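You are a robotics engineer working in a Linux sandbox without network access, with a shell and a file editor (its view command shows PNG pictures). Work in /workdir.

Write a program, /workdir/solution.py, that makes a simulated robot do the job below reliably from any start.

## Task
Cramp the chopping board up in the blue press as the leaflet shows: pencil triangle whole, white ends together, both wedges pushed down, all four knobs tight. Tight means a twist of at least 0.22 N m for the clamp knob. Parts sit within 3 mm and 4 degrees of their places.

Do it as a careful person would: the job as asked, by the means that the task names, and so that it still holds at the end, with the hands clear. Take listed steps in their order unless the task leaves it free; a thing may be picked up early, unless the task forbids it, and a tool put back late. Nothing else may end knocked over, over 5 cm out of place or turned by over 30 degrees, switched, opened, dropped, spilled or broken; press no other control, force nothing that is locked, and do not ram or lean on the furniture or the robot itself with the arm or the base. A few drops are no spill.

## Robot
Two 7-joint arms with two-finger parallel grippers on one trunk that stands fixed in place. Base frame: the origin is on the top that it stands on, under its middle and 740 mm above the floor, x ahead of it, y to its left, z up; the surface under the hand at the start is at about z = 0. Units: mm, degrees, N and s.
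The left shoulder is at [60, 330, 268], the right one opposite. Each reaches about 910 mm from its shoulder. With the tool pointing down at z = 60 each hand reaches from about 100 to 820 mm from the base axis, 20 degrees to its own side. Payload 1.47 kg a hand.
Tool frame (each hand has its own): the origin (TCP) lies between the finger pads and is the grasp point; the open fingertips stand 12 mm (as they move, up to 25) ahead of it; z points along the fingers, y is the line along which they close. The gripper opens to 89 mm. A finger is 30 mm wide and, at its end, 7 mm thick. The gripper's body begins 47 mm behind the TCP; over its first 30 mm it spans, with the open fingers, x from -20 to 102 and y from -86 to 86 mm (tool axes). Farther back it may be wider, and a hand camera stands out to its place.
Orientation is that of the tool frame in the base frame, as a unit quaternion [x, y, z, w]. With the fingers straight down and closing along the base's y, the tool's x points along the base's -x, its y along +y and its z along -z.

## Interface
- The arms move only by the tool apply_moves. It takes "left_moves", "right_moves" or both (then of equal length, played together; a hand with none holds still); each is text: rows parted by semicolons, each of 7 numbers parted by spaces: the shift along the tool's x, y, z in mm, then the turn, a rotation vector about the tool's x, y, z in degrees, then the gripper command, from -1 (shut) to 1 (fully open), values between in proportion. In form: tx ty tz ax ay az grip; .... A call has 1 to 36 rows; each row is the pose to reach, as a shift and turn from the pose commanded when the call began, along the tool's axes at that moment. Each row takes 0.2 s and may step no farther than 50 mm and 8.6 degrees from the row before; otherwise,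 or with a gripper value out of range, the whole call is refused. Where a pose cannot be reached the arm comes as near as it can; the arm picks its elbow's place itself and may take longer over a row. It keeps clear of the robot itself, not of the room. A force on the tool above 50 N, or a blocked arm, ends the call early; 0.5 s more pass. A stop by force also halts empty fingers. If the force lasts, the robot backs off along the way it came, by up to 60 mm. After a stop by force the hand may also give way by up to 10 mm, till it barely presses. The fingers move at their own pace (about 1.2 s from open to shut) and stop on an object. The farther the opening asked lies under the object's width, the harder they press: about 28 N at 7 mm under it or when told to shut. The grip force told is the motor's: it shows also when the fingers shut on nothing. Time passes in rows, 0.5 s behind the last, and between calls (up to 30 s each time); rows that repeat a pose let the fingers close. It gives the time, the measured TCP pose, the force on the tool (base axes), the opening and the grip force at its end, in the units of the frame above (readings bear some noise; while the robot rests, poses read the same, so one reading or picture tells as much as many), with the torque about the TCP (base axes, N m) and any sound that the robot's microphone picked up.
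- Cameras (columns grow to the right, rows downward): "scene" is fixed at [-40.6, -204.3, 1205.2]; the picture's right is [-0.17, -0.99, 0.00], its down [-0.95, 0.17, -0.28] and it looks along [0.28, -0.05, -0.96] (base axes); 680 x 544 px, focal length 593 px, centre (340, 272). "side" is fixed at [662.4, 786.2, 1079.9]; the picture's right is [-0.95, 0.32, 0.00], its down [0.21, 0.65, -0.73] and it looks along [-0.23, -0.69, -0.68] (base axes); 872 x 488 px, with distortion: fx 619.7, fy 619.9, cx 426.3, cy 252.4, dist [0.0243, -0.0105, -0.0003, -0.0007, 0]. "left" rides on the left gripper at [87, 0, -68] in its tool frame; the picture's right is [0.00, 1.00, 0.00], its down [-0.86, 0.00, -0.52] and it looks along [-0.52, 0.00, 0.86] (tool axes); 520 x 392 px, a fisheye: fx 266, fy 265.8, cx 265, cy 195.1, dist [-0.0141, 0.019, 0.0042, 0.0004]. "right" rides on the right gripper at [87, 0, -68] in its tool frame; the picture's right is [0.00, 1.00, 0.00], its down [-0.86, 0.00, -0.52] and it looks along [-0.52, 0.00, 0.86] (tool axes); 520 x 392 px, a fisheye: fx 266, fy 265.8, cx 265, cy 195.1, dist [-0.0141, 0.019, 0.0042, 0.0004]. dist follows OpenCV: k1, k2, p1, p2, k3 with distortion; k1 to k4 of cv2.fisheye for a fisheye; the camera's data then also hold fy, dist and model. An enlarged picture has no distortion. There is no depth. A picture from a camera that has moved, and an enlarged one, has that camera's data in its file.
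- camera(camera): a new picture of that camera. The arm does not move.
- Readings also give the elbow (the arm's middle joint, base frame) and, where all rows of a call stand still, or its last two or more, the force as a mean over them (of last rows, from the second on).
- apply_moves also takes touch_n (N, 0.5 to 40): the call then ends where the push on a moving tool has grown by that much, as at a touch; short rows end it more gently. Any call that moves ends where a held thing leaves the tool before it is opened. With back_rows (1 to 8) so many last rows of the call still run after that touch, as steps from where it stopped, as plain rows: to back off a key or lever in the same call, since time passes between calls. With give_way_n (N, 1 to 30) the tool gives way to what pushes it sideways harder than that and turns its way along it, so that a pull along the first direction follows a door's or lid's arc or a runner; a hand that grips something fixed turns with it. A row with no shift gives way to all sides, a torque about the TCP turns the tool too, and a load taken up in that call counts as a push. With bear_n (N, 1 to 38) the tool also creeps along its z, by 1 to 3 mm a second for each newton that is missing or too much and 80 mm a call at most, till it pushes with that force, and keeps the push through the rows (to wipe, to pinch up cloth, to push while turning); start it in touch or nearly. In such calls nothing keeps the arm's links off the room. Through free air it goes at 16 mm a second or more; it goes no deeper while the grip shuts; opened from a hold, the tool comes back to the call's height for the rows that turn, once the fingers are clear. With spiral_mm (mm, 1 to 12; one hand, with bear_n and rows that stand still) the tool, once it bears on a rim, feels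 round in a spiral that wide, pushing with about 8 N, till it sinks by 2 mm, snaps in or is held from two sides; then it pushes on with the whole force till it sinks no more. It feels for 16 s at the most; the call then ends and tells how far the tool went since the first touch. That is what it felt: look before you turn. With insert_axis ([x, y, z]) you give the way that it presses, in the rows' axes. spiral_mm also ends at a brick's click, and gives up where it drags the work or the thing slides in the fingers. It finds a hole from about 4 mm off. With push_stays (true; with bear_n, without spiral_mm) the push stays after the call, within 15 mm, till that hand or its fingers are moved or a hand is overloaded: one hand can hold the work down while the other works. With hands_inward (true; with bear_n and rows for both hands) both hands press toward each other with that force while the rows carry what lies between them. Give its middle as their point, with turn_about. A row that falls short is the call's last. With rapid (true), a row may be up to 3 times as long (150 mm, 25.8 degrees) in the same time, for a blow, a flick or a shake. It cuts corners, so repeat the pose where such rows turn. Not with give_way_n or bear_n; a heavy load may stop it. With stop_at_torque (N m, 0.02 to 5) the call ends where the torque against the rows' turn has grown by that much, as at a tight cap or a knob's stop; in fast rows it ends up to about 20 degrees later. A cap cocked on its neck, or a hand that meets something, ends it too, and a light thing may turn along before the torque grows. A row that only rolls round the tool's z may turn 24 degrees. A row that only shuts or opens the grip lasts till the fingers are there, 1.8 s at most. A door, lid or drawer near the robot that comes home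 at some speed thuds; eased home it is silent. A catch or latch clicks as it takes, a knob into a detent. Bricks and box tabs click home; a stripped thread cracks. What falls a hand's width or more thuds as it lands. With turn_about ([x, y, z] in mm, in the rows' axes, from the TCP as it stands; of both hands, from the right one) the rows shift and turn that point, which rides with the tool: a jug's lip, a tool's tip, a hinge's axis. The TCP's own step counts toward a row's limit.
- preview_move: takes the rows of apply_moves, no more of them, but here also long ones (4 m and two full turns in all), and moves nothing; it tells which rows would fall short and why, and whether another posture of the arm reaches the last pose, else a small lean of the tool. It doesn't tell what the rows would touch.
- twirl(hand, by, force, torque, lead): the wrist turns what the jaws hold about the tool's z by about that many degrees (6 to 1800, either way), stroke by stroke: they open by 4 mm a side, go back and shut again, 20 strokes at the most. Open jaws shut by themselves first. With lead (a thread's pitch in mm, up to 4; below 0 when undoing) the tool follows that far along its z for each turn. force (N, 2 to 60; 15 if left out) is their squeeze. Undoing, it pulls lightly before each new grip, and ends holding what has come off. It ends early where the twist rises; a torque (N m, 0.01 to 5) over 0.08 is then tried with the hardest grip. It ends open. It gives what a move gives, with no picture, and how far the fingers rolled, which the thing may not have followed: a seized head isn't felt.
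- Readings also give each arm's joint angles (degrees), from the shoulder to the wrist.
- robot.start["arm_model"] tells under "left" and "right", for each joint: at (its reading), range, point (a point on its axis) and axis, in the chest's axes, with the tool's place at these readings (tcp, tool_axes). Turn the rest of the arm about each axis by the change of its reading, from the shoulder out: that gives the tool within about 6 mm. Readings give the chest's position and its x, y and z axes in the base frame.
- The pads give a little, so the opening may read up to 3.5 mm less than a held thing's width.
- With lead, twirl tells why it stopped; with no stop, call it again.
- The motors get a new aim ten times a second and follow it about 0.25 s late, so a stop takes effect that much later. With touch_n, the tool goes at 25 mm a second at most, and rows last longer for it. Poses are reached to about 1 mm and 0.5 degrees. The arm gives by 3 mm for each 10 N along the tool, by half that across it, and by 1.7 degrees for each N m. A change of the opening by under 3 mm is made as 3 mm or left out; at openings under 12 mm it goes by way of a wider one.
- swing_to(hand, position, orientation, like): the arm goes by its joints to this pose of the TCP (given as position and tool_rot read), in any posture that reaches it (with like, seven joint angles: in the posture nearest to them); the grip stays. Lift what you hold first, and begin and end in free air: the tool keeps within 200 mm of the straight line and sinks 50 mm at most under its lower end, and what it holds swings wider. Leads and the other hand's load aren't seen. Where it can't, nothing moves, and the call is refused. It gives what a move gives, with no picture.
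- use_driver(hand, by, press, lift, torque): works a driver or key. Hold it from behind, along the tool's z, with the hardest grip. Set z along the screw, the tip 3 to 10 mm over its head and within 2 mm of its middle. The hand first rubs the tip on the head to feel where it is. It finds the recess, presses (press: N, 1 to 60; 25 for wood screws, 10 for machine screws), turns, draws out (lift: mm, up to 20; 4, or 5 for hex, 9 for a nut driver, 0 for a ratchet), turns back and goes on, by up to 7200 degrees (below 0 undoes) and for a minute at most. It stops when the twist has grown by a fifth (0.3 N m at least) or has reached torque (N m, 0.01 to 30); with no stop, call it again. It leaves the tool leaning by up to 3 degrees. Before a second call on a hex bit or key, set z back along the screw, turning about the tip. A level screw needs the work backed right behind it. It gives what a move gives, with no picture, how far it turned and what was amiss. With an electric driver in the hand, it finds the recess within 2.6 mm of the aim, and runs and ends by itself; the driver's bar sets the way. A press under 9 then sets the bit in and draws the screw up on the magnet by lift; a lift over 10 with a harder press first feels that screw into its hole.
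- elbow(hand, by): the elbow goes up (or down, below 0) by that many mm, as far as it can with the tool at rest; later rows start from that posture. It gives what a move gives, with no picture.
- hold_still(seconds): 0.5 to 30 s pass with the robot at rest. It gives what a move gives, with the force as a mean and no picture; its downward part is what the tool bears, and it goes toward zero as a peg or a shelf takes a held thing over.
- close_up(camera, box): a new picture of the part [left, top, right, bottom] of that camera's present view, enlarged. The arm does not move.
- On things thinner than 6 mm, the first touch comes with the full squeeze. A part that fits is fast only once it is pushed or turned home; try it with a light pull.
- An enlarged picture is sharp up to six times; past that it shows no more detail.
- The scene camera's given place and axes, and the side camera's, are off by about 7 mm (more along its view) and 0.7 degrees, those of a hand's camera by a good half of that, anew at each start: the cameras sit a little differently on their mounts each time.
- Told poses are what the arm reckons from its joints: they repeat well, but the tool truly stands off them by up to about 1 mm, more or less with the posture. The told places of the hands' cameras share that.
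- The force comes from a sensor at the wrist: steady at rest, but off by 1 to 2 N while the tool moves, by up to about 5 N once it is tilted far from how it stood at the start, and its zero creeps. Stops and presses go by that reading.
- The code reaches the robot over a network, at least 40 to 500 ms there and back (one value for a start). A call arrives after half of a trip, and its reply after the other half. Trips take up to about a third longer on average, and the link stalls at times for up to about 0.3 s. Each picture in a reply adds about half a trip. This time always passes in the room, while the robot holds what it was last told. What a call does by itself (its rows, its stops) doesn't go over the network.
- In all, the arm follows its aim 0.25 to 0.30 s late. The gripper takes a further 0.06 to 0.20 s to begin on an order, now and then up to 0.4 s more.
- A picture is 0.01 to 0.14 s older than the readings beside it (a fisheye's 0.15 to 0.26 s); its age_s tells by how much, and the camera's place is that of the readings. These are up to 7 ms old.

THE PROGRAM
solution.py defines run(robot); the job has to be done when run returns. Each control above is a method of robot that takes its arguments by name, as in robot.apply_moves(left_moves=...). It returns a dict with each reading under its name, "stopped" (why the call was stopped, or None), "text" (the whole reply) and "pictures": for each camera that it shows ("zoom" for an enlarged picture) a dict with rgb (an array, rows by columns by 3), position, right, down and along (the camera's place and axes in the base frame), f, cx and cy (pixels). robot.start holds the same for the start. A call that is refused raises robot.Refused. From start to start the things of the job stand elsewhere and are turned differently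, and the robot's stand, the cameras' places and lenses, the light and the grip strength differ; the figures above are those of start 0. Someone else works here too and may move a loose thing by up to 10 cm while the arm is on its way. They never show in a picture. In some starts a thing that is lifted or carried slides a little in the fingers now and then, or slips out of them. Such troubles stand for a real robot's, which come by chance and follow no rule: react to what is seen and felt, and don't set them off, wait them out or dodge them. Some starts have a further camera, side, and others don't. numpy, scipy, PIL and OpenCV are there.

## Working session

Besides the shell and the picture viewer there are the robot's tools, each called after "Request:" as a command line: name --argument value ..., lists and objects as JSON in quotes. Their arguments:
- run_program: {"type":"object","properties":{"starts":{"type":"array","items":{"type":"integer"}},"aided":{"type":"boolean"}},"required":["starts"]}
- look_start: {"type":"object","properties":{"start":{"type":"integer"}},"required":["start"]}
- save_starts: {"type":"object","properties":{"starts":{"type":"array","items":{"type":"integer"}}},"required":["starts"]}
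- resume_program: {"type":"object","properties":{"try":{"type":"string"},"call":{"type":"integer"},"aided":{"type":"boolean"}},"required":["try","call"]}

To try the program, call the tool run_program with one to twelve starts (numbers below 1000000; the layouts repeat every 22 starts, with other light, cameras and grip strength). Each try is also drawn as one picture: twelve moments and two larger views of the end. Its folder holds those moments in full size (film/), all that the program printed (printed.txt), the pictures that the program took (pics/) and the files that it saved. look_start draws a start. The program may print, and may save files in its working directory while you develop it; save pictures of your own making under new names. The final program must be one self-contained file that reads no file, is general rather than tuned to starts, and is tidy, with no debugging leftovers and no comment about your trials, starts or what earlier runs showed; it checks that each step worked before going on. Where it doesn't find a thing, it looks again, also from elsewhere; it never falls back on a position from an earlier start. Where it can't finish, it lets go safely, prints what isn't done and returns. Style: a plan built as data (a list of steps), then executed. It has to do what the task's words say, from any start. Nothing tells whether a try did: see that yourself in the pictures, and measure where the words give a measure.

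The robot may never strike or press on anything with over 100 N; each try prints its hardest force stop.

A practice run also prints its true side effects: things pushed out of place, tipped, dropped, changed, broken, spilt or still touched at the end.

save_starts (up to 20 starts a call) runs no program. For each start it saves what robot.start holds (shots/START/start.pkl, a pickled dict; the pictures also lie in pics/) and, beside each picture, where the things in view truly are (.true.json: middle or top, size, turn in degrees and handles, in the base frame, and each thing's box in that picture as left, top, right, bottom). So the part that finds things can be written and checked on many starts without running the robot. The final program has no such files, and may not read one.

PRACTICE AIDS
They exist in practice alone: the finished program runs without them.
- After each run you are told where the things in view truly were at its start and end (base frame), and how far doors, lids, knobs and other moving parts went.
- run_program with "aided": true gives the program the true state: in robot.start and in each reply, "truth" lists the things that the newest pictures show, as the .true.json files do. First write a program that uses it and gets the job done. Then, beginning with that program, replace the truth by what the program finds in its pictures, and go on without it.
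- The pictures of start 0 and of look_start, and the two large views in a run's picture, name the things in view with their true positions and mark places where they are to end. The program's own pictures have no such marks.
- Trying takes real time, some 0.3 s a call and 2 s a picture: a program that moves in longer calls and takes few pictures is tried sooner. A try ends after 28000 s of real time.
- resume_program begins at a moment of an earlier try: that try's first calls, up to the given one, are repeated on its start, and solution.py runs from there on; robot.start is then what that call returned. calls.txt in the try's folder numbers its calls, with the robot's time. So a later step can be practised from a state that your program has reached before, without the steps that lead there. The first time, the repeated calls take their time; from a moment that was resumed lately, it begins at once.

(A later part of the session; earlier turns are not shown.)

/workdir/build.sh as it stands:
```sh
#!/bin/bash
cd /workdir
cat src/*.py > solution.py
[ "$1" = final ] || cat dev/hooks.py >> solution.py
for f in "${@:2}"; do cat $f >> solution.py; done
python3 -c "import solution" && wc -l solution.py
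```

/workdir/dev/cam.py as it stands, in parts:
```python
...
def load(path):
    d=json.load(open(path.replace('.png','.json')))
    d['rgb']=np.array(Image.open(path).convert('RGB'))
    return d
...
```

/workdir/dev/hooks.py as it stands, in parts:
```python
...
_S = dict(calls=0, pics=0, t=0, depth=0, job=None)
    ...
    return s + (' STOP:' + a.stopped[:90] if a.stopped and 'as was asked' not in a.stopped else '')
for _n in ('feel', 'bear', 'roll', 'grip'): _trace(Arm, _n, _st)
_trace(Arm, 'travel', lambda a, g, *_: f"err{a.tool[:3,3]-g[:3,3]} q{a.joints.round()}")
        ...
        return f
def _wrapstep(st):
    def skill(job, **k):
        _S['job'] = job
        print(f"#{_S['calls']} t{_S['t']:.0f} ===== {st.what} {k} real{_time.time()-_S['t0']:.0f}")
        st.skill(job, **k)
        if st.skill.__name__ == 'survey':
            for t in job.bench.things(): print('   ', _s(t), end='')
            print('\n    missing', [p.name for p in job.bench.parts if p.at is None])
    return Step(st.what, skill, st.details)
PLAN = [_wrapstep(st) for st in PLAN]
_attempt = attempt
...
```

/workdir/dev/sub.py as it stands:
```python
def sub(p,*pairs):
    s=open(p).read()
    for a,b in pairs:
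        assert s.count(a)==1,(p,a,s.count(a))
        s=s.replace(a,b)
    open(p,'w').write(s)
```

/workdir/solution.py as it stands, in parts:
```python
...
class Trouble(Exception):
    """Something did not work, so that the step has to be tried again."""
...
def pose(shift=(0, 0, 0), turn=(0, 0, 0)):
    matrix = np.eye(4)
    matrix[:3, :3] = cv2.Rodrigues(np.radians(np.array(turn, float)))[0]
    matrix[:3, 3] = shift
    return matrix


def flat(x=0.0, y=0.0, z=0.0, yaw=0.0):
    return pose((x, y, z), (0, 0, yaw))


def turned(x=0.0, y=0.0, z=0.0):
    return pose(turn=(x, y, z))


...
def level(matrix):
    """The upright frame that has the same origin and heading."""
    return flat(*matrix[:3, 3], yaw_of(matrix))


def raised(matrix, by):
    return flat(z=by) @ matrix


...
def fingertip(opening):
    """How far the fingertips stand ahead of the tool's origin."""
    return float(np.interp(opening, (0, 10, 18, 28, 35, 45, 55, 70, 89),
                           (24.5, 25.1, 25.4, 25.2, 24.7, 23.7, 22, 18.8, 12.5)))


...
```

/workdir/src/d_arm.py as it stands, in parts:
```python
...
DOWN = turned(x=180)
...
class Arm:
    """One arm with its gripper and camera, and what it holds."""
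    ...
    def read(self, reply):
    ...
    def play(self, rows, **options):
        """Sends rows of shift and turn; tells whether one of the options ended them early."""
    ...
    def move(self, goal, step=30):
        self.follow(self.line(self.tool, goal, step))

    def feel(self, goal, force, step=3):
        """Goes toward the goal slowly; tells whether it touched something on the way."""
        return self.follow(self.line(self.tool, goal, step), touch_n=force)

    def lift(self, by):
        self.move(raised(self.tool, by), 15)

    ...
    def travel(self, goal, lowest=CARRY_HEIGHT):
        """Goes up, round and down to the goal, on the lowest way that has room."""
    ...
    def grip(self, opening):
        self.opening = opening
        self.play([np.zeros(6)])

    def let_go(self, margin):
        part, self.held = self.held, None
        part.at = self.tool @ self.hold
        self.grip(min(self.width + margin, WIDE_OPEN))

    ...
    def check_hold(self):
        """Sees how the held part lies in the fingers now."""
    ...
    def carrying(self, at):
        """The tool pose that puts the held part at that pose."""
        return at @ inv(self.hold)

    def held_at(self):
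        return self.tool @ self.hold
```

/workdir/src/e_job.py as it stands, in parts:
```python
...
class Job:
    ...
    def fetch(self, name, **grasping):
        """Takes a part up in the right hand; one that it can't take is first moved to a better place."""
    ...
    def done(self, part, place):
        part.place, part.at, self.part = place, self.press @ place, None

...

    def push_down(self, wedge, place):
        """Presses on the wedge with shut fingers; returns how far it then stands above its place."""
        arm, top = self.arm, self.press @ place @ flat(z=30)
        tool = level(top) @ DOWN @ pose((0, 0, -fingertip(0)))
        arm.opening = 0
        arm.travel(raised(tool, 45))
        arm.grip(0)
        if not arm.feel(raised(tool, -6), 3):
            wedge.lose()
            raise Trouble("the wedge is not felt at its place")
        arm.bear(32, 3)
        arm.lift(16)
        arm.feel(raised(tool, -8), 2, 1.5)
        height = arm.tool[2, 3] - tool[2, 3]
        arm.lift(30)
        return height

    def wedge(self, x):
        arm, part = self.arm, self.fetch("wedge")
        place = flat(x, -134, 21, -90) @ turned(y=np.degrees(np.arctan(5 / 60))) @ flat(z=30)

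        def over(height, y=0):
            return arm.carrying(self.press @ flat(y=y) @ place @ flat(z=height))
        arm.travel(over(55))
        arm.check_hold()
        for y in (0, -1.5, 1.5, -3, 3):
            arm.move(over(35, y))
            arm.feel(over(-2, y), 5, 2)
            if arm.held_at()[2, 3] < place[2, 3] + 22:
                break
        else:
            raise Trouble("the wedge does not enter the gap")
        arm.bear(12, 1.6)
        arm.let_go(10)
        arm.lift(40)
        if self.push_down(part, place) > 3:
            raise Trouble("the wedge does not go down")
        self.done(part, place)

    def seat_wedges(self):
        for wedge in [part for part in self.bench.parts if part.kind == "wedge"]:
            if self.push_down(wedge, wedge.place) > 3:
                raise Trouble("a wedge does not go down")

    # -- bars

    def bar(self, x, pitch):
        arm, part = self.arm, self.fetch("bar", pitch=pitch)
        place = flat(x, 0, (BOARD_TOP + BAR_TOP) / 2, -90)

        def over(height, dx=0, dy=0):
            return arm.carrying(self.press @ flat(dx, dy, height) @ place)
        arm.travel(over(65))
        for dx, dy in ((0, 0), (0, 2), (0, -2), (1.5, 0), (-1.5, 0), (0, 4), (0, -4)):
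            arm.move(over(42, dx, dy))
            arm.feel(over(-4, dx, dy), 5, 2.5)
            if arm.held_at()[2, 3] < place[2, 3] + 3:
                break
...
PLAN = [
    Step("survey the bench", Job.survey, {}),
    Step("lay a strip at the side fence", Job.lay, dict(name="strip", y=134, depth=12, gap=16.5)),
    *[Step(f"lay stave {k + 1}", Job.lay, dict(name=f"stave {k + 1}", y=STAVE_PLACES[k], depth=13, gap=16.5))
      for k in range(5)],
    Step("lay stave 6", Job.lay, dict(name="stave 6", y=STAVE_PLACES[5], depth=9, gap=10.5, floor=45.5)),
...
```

View /workdir/v/m.png

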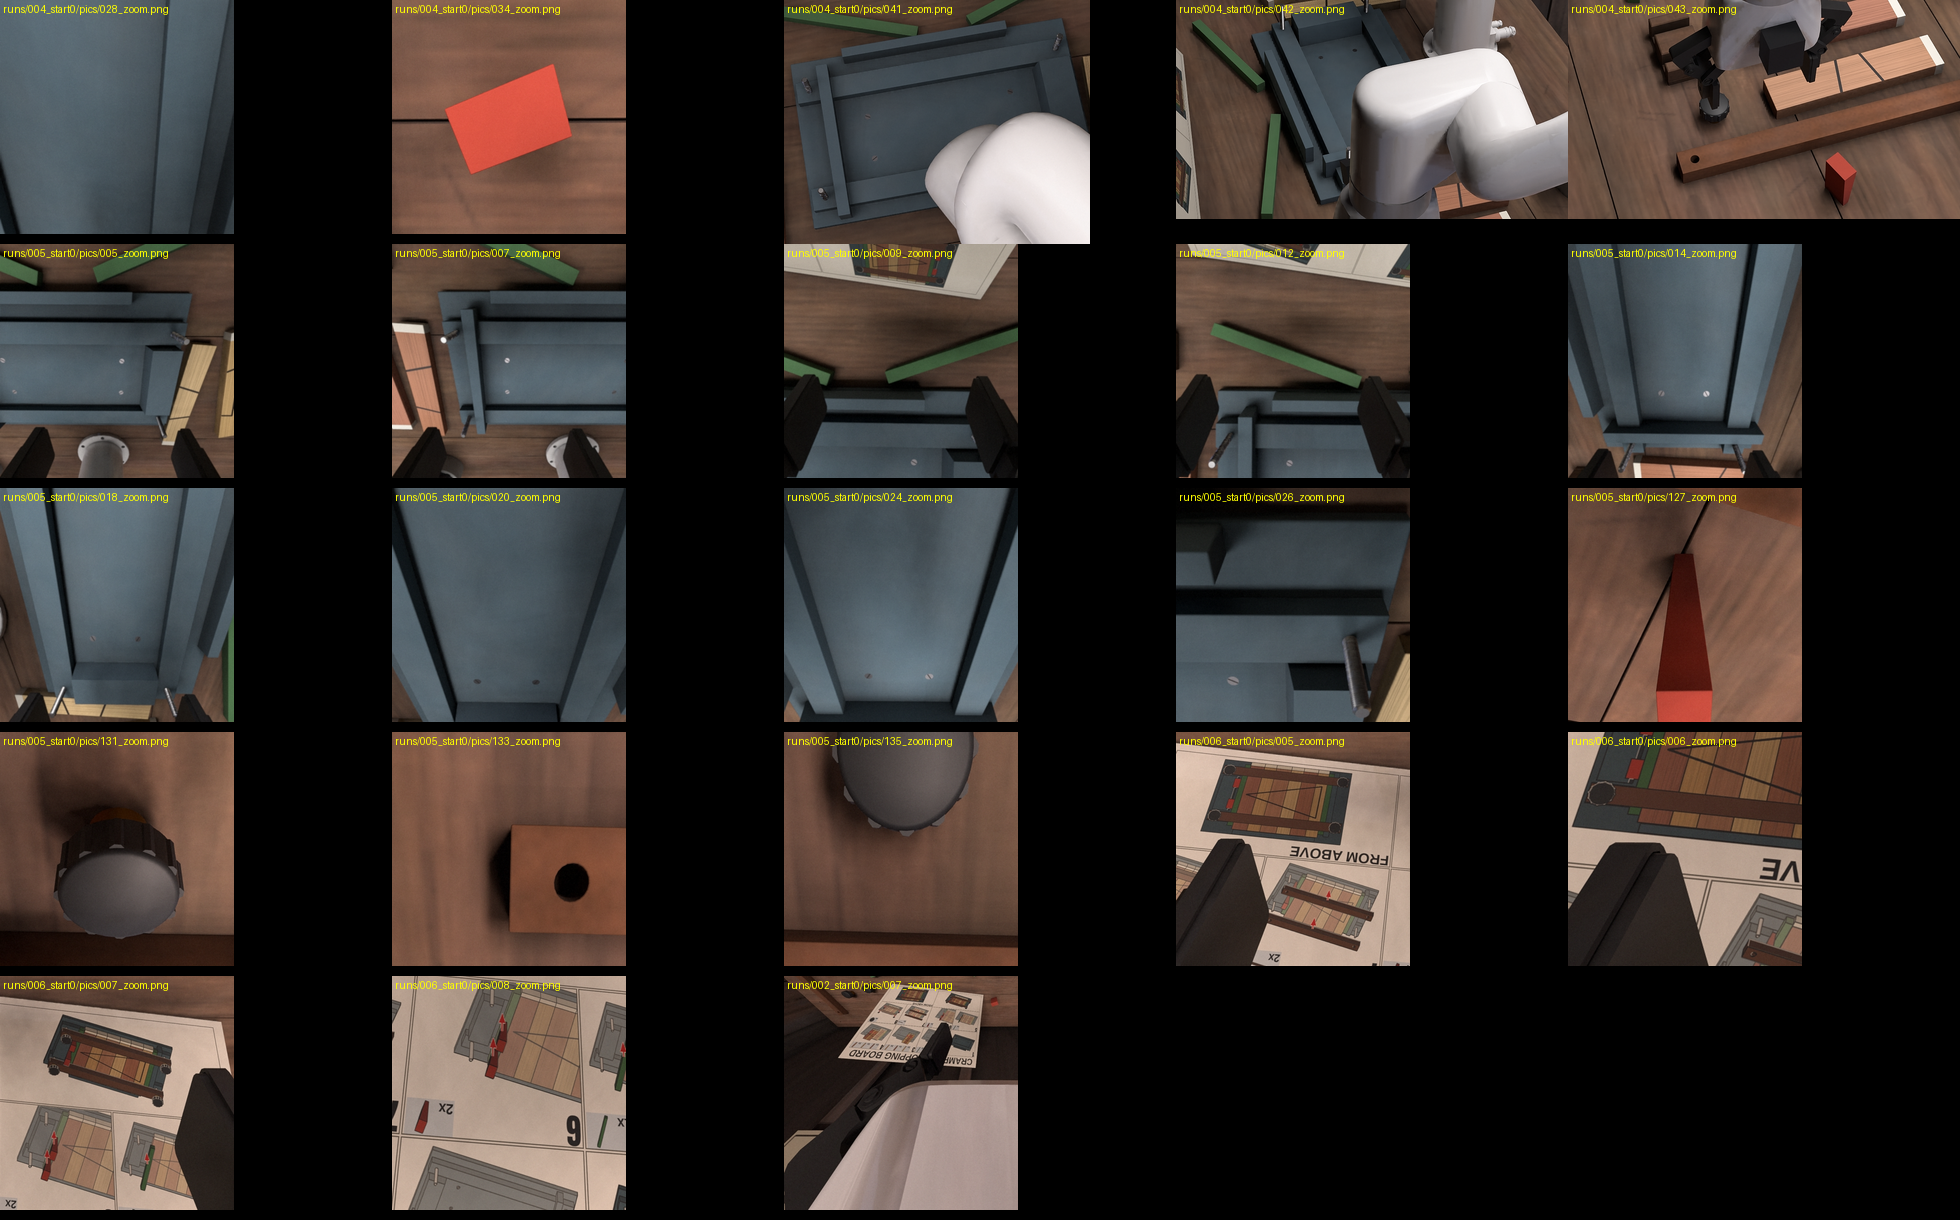

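```bash
cd /workdir && python3 - <<'E'
from PIL import Image
import json
im=Image.open('runs/006_start0/pics/007_zoom.png'); print(im.size, json.load(open('runs/006_start0/pics/007_zoom.json')))
a=im.crop((80,60,420,320)).rotate(180).resize((1360,1040),Image.BICUBIC); a.save('v/a.png')
im=Image.open('runs/002_start0/pics/003_zoom.png'); print(im.size)
im.crop((50,310,680,544)).resize((1890,702),Image.BICUBIC).save('v/b.png')
E
```

```text
(520, 520) {'position': [343.9, -230.2, 328.0], 'right': [0.0007, 1.0, -0.0014], 'down': [0.8564, 0.0002, 0.5163], 'along': [0.5163, -0.0016, -0.8564], 'f': 927.3, 'cx': 32.9, 'cy': 50.9, 'age_s': 0.237}
(680, 544)
```

View /workdir/v/a.png

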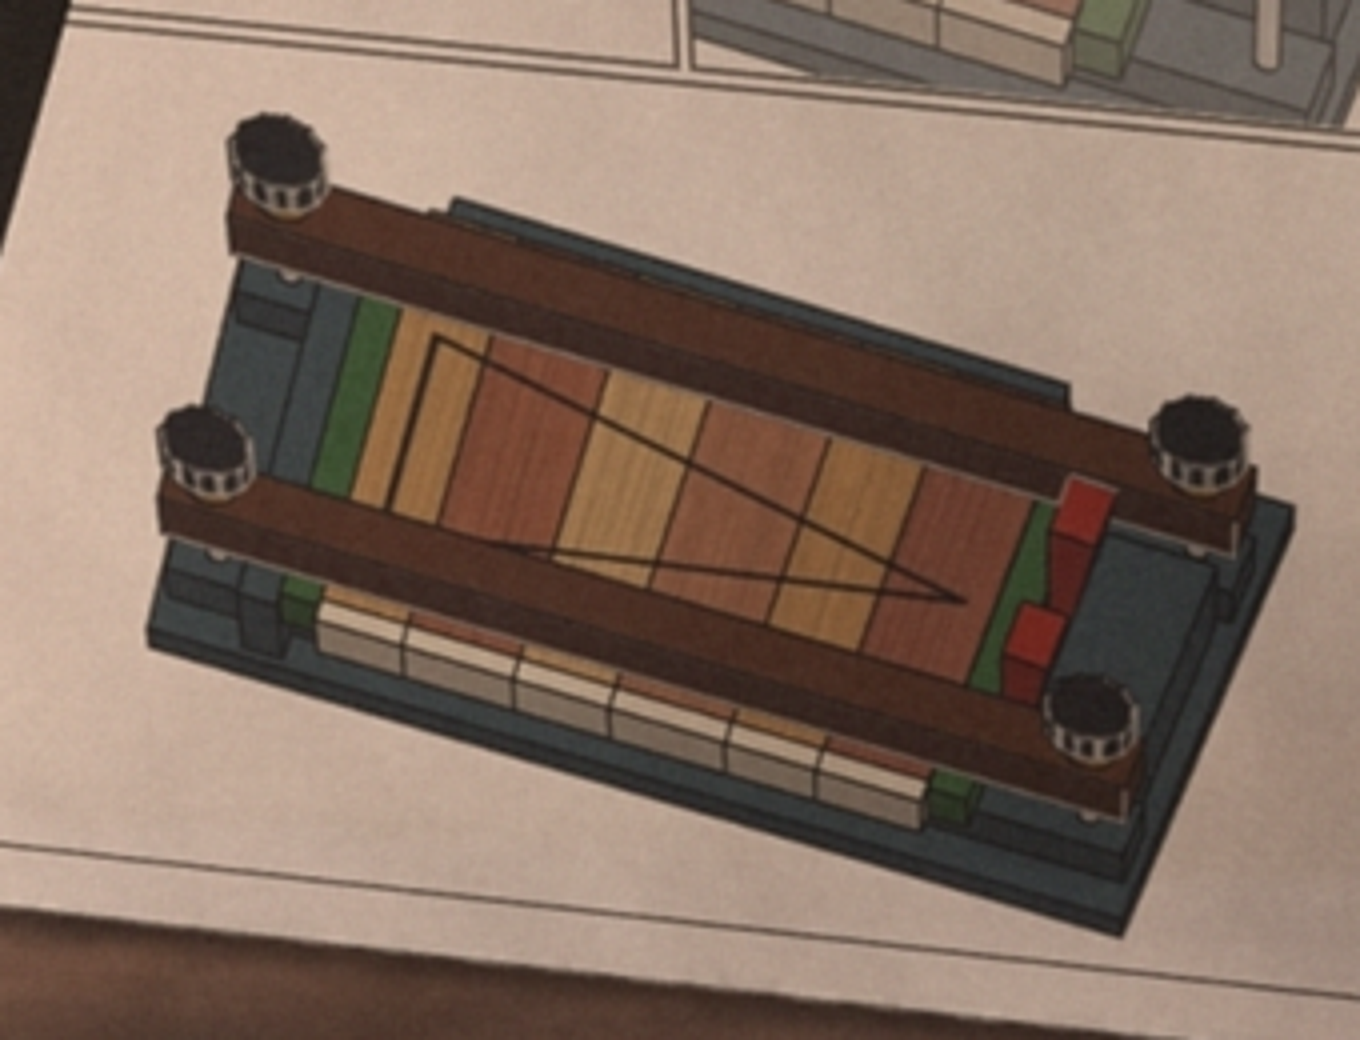

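View /workdir/v/b.png

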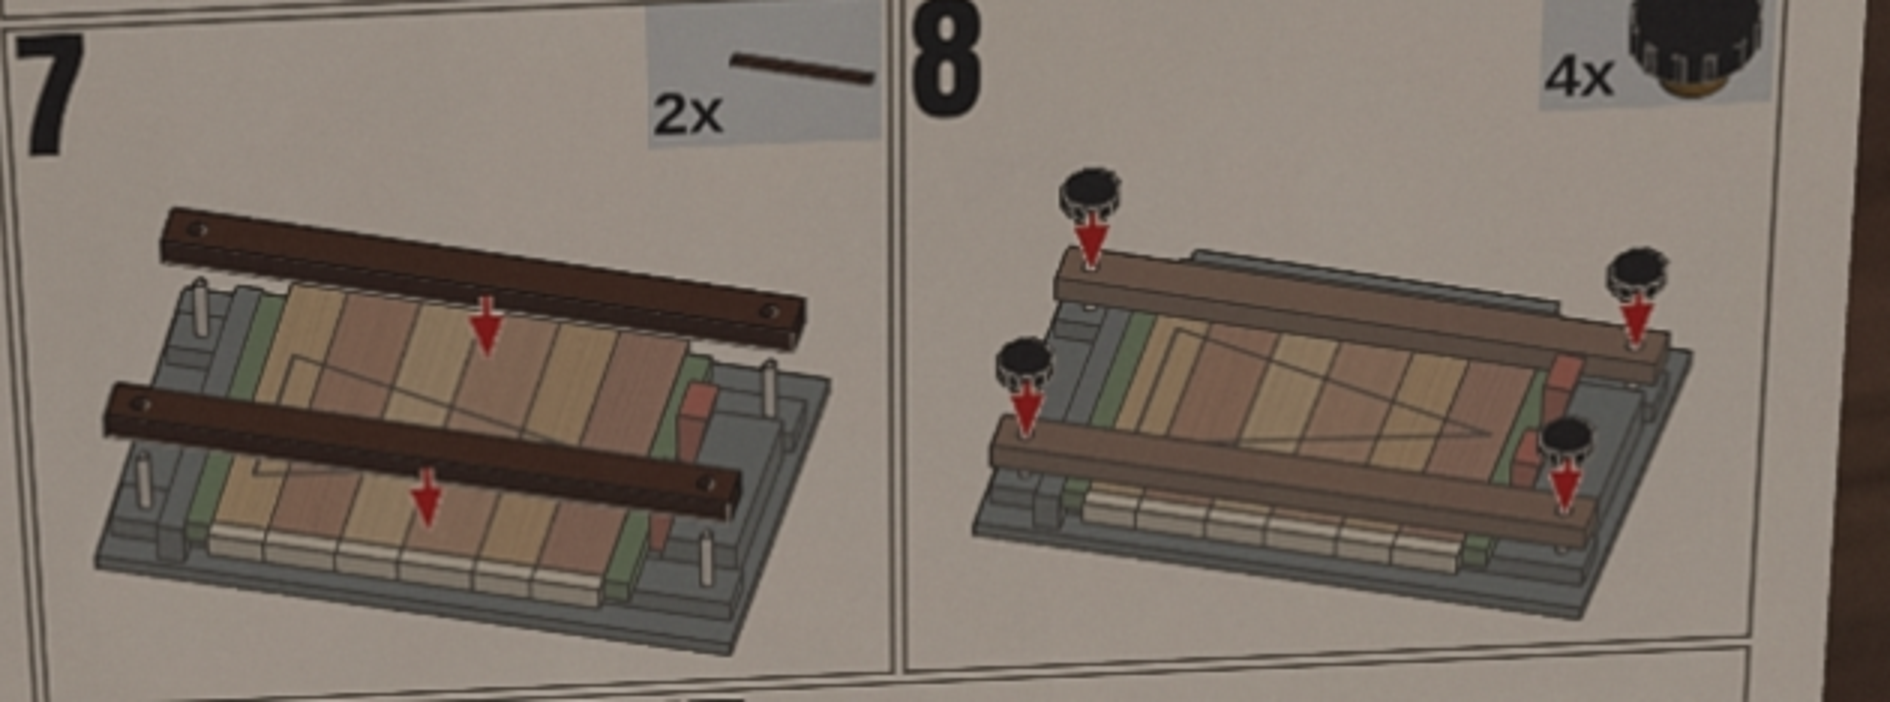

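```bash
cd /workdir && python3 - <<'E'
import numpy as np
from scipy.optimize import least_squares
P=[((-190,-89,72),(159,492)),((-190,-89,50),(163,528)),((190,-89,72),(1124,783)),((190,-89,50),(1122,817)),
((-190,61,72),(229,212)),((-190,61,50),(233,250)),((190,61,72),(1238,519)),((190,61,50),(1234,553)),
((-195,-110,0),(150,645)),((-195,-110,12),(148,625)),((195,-110,0),(1122,935)),((195,125,12),(1293,508)),
((-111,52,50),(436,337)),((101,0,50),(965,601)),((-126,-110,50),(318,603)),((-126,-110,30),(319,638)),((114,-110,50),(924,795)),((114,-110,30),(921,828)),
((-120,125,44),(455,199)),((110,125,44),(1069,384))]
X=np.array([p[0] for p in P],float);x=np.array([p[1] for p in P],float)
def proj(m,X):
    M=np.r_[m,1].reshape(3,4);h=np.c_[X,np.ones(len(X))]@M.T;return h[:,:2]/h[:,2:]
m0=np.r_[np.linalg.lstsq(np.c_[X,np.ones(len(X))],x,rcond=None)[0].T.ravel(),0,0,0]
r=least_squares(lambda m:(proj(m,X)-x).ravel(),m0,x_scale='jac',loss='soft_l1');print(np.round(r.fun.reshape(-1,2),1).tolist())
W=np.array([(1071,478),(1114,491),(1095,542),(1052,529),(1020,603),(1064,616),(1046,667),(1003,655)],float)
def w(p):
    u,v,z=p
    return np.array([(u+a,s*v+b,z) for s in(1,-1) for a,b in((-9,15),(9,15),(9,-15),(-9,-15))])
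q=least_squares(lambda p:(proj(r.x,w(p))-W).ravel(),(139,34,78));print(q.x,q.fun.round(1))
E
```

```text
[[0.2, -0.6], [0.1, 0.6], [2.2, -0.8], [3.4, 0.6], [0.1, 0.3], [-0.1, 2.4], [-2.8, -0.8], [-0.2, 3.3], [0.0, -0.9], [-0.1, -0.5], [-0.3, -0.4], [0.2, 1.4], [2.0, -3.8], [-5.0, -5.0], [-1.5, 11.3], [0.3, 9.2], [-2.8, 0.6], [0.4, -0.5], [-0.5, -2.6], [1.2, 0.2]]
[138.78687     34.9972049   80.66936844] [-1.4 -2.7  2.8 -1.4  0.3  2.4 -3.5  1.2  0.8 -1.   3.1  0.   0.4  1.8
 -2.6 -0.1]
```

```bash
cd /workdir
python3 - <<'E'
import sys; sys.path.insert(0,'dev')
from sub import sub
sub('src/d_arm.py',('''    def lift(self, by):''','''    def shift(self, way):
        self.play([(*way @ self.tool[:3, :3], 0, 0, 0)] * 2)

    def press(self, goal, most):
        """Pushes straight down to the goal with that force at most, making up for how the arm gives; then eases off."""
        aim, unloaded = self.tool[:3, 3].copy(), self.force
        for _ in range(40):
            way, force = goal[:3, 3] - self.tool[:3, 3], self.force - unloaded
            if way[2] > -0.4 or force[2] > most:
                break
            step = np.r_[0.7 * way[:2] + 0.2 * force[:2], np.clip(way[2], -2.5, -1.4)]
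            self.shift(step)
            aim += step
        self.shift(self.tool[:3, 3] - aim)

    def lift(self, by):'''))
s=open('src/e_job.py').read()
a=s.index('    def push_down(');b=s.index('    # -- bars')
s=s[:a]+'''    def wedge(self, x):
        arm, part = self.arm, self.fetch("wedge")
        place = flat(x, -134, 21, -90) @ turned(y=np.degrees(np.arctan(5 / 60))) @ flat(z=30)

        def over(height, y=0):
            return arm.carrying(self.press @ flat(y=y) @ place @ flat(z=height))
        arm.travel(over(55))
        arm.check_hold()
        for y in (0, -1.5, 1.5, -3, 3):
            arm.move(over(35, y))
            arm.feel(over(2, y), 4, 2)
            if arm.held_at()[2, 3] < place[2, 3] + 22:
                break
        else:
            raise Trouble("the wedge does not enter the gap")
        arm.press(over(2), 25)
        arm.let_go(10)
        arm.lift(40)
        self.done(part, place)

    def push_down(self, wedge):
        """Presses the wedge home with shut fingers; returns how far it then stands above its place."""
        arm, top = self.arm, self.press @ wedge.place @ flat(z=30)
        tool = level(top) @ DOWN @ pose((0, 0, -fingertip(0)))
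        arm.opening = 0
        arm.travel(raised(tool, 25))
        arm.grip(0)
        if not arm.feel(raised(tool, -8), 2, 1.5):
            raise Trouble("the wedge is not felt at its place")
        arm.press(raised(tool, -1), 38)
        height = arm.tool[2, 3] - tool[2, 3]
        arm.lift(25)
        return height

    def seat_wedges(self):
        for wedge in [part for part in self.bench.parts if part.kind == "wedge"] * 2:
            if self.push_down(wedge) > 2:
                raise Trouble("a wedge does not go down")

'''+s[b:]
open('src/e_job.py','w').write(s)
sub('dev/hooks.py',("('feel', 'bear', 'roll', 'grip')","('feel', 'bear', 'roll', 'grip', 'shift')"),
("def _wrapstep(st):\n    def skill(job, **k):\n        _S['job'] = job\n","""def _dump(job):
    import json
    def r(a): return None if a is None else np.round(a, 5).tolist()
    b = job.bench
    return json.dumps(dict(things=[(r(t.at), r(t.place), r(t.last_seen), getattr(t, 'height', None)) for t in [b.press, b.leaflet, b.rack] + b.parts],
        border=r(b.border), eyes=[(r(a.eye.mount), r(a.eye.tint)) for a in job.arms.values()]))
def _load(job, text):
    import json
    d = json.loads(text); b = job.bench
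    def r(a): return None if a is None else np.array(a)
    for t, (at, place, seen, h) in zip([b.press, b.leaflet, b.rack] + b.parts, d['things']):
        t.at, t.place, t.last_seen, t.height = r(at), r(place), r(seen), h
    b.border = np.float32(d['border'])
    for a, (m, t) in zip(job.arms.values(), d['eyes']): a.eye.mount, a.eye.tint, a.eye.calibrated = r(m), r(t), True
def _wrapstep(n, st):
    def skill(job, **k):
        _S['job'] = job
        if _S.get('state'): _load(job, _S.pop('state'))
        if n and _S.get('step') != n:
            with open('states.txt', 'a') as f: f.write(f"{n} {_S['calls']} {_dump(job)}\\n")
        _S['step'] = n
"""),("===== {st.what}","===== {n} {st.what}"),("[_wrapstep(st) for st in PLAN]","[_wrapstep(n, st) for n, st in enumerate(PLAN)]"))
E
cat > resume.sh <<'E'
#!/bin/bash
# resume.sh RUNDIR STEP [extra files]
cd /workdir
python3 - "$1" "$2" <<'P'
import sys,glob
run,step=sys.argv[1],int(sys.argv[2])
f=glob.glob(f'runs/{run}/**/states.txt',recursive=True)[0]
for line in open(f):
    n,calls,text=line.split(' ',2)
    if int(n)==step:
        open('dev/_resume.py','w').write(f"\n_S['state']={text.strip()!r}\n_S['calls']={calls}\nPLAN=PLAN[{step}:]\n")
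        print('resume',run,'call',calls)
P
./build.sh dev dev/_resume.py "${@:3}"
E
chmod +x resume.sh; cat > log.sh <<'E'
#!/bin/bash
# log.sh RUNDIR [from-pattern] [to-pattern]
grep -v '^$' /workdir/runs/$1/printed.txt | cut -c1-${W:-210} | sed -n "/${2:-.}/,/${3:-^END}/p"
E
chmod +x log.sh; ./build.sh dev
```

```text
1546 solution.py
```

Request:
run_program --starts '[0,4,7]'

```text
start 0: the program ran to its end; ended at 730 s after 343 calls; force stops 0; side effects: none; picture: runs/016_start0/film.png
truly, at the start (base frame, mm): marked stave middle [238.0, -575.0, 10.0], turned 104.0 degrees; marked stave middle [241.0, -19.0, 10.0], turned 86.0 degrees; marked stave middle [214.0, -490.0, 10.0], turned -94.0 degrees; marked stave middle [247.0, 131.0, 10.0], turned -90.0 degrees; marked stave middle [265.0, -664.0, 10.0], turned 93.0 degrees; marked stave middle [259.0, 49.0, 10.0], turned -91.0 degrees; green packing strip middle [437.0, -165.0, 9.0], turned -19.0 degrees; clamping bar middle [297.0, 191.0, 11.0], turned -2.0 degrees; red wedge middle [589.0, 13.0, 30.0], turned 21.0 degrees; green packing strip middle [441.0, -428.0, 9.0], turned 19.0 degrees; clamping bar middle [485.0, -821.0, 11.0], turned -174.0 degrees; red wedge middle [327.0, 264.0, 30.0], turned -160.0 degrees; clamp knob middle [425.0, -747.0, 15.0], turned 9.0 degrees; clamp knob middle [531.0, -565.0, 15.0], turned 93.0 degrees; clamp knob middle [556.0, -679.0, 15.0], turned -150.0 degrees; clamp knob middle [426.0, 126.0, 15.0], turned -119.0 degrees
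truly, at the end (base frame, mm): marked stave middle [265.0, -161.0, 40.0], turned -90.0 degrees; marked stave middle [265.0, -200.0, 40.0], turned -90.0 degrees; marked stave middle [266.0, -241.0, 40.0], turned -90.0 degrees; marked stave middle [265.0, -283.0, 40.0], turned -90.0 degrees; marked stave middle [266.0, -324.0, 40.0], turned -90.0 degrees; marked stave middle [266.0, -363.0, 40.0], turned -90.0 degrees; green packing strip middle [266.0, -392.0, 39.0], turned -90.0 degrees; clamping bar middle [297.0, 191.0, 11.0], turned -2.0 degrees; red wedge middle [300.0, -406.0, 54.0], turned -90.0 degrees; green packing strip middle [267.0, -136.0, 39.0], turned 90.0 degrees; clamping bar middle [485.0, -821.0, 11.0], turned -174.0 degrees; red wedge middle [473.0, -233.0, 7.0], turned 36.0 degrees; clamp knob middle [425.0, -747.0, 15.0], turned 9.0 degrees; clamp knob middle [531.0, -565.0, 15.0], turned 93.0 degrees; clamp knob middle [556.0, -679.0, 15.0], turned -150.0 degrees; clamp knob middle [426.0, 126.0, 15.0], turned -119.0 degrees

start 4: the program ran to its end; ended at 517 s after 238 calls; force stops 0; side effects: none; picture: runs/016_start4/film.png
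truly, at the start (base frame, mm): marked stave middle [292.0, -600.0, 10.0], turned -89.0 degrees; marked stave middle [285.0, -15.0, 10.0], turned 92.0 degrees; marked stave middle [212.0, -501.0, 10.0], turned -114.0 degrees; marked stave middle [326.0, 122.0, 10.0], turned -88.0 degrees; marked stave middle [167.0, -683.0, 10.0], turned 75.0 degrees; marked stave middle [315.0, 55.0, 10.0], turned -90.0 degrees; green packing strip middle [484.0, -132.0, 9.0], turned -168.0 degrees; clamping bar middle [426.0, 194.0, 11.0], turned 2.0 degrees; red wedge middle [318.0, 274.0, 30.0], turned 82.0 degrees; green packing strip middle [492.0, -388.0, 9.0], turned 8.0 degrees; clamping bar middle [425.0, -790.0, 11.0], turned -4.0 degrees; red wedge middle [646.0, 55.0, 30.0], turned 132.0 degrees; clamp knob middle [450.0, -549.0, 15.0], turned -35.0 degrees; clamp knob middle [513.0, -715.0, 15.0], turned 146.0 degrees; clamp knob middle [337.0, -671.0, 15.0], turned 96.0 degrees; clamp knob middle [514.0, 105.0, 15.0], turned -89.0 degrees
truly, at the end (base frame, mm): marked stave middle [316.0, -161.0, 40.0], turned -90.0 degrees; marked stave middle [316.0, -200.0, 40.0], turned -90.0 degrees; marked stave middle [316.0, -241.0, 40.0], turned -90.0 degrees; marked stave middle [315.0, -283.0, 40.0], turned -90.0 degrees; marked stave middle [310.0, -340.0, 40.0], turned -90.0 degrees; marked stave middle [315.0, 55.0, 10.0], turned -90.0 degrees; green packing strip middle [484.0, -132.0, 9.0], turned -168.0 degrees; clamping bar middle [426.0, 194.0, 11.0], turned 2.0 degrees; red wedge middle [318.0, 274.0, 30.0], turned 82.0 degrees; green packing strip middle [315.0, -136.0, 39.0], turned 90.0 degrees; clamping bar middle [425.0, -790.0, 11.0], turned -4.0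 degrees; red wedge middle [646.0, 55.0, 30.0], turned 132.0 degrees; clamp knob middle [450.0, -549.0, 15.0], turned -35.0 degrees; clamp knob middle [513.0, -715.0, 15.0], turned 146.0 degrees; clamp knob middle [337.0, -671.0, 15.0], turned 96.0 degrees; clamp knob middle [514.0, 105.0, 15.0], turned -89.0 degrees

start 7: the program ran to its end; ended at 1313 s after 554 calls; force stops 0; side effects: none; picture: runs/016_start7/film.png
truly, at the start (base frame, mm): marked stave middle [291.0, -579.0, 10.0], turned 85.0 degrees; marked stave middle [221.0, -34.0, 10.0], turned 84.0 degrees; marked stave middle [317.0, -494.0, 10.0], turned -90.0 degrees; marked stave middle [434.0, 140.0, 10.0], turned -76.0 degrees; marked stave middle [293.0, -661.0, 10.0], turned 81.0 degrees; marked stave middle [304.0, 51.0, 10.0], turned -88.0 degrees; green packing strip middle [471.0, -148.0, 9.0], turned 1.0 degrees; clamping bar middle [456.0, 274.0, 11.0], turned -17.0 degrees; red wedge middle [524.0, -240.0, 30.0], turned 137.0 degrees; green packing strip middle [496.0, -426.0, 9.0], turned -15.0 degrees; clamping bar middle [564.0, -812.0, 11.0], turned 154.0 degrees; red wedge middle [527.0, -77.0, 30.0], turned -68.0 degrees; clamp knob middle [453.0, -566.0, 15.0], turned -140.0 degrees; clamp knob middle [609.0, -646.0, 15.0], turned 131.0 degrees; clamp knob middle [538.0, -633.0, 15.0], turned 77.0 degrees; clamp knob middle [518.0, -166.0, 15.0], turned 104.0 degrees
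truly, at the end (base frame, mm): marked stave middle [316.0, -161.0, 40.0], turned -90.0 degrees; marked stave middle [316.0, -200.0, 40.0], turned -90.0 degrees; marked stave middle [315.0, -241.0, 40.0], turned -90.0 degrees; marked stave middle [315.0, -283.0, 40.0], turned -90.0 degrees; marked stave middle [316.0, -324.0, 40.0], turned -90.0 degrees; marked stave middle [315.0, -363.0, 40.0], turned -90.0 degrees; green packing strip middle [316.0, -391.0, 39.0], turned -90.0 degrees; clamping bar middle [241.0, -270.0, 61.0], turned -90.0 degrees; red wedge middle [351.0, -406.0, 49.0], turned 90.0 degrees; green packing strip middle [315.0, -136.0, 39.0], turned -90.0 degrees; clamping bar middle [391.0, -270.0, 61.0], turned 90.0 degrees; red wedge middle [282.0, -406.0, 50.0], turned 90.0 degrees; clamp knob middle [456.0, -575.0, 15.0], turned -43.0 degrees; clamp knob middle [609.0, -646.0, 15.0], turned 131.0 degrees; clamp knob middle [538.0, -633.0, 15.0], turned 77.0 degrees; clamp knob middle [518.0, -166.0, 15.0], turned 104.0 degrees
```

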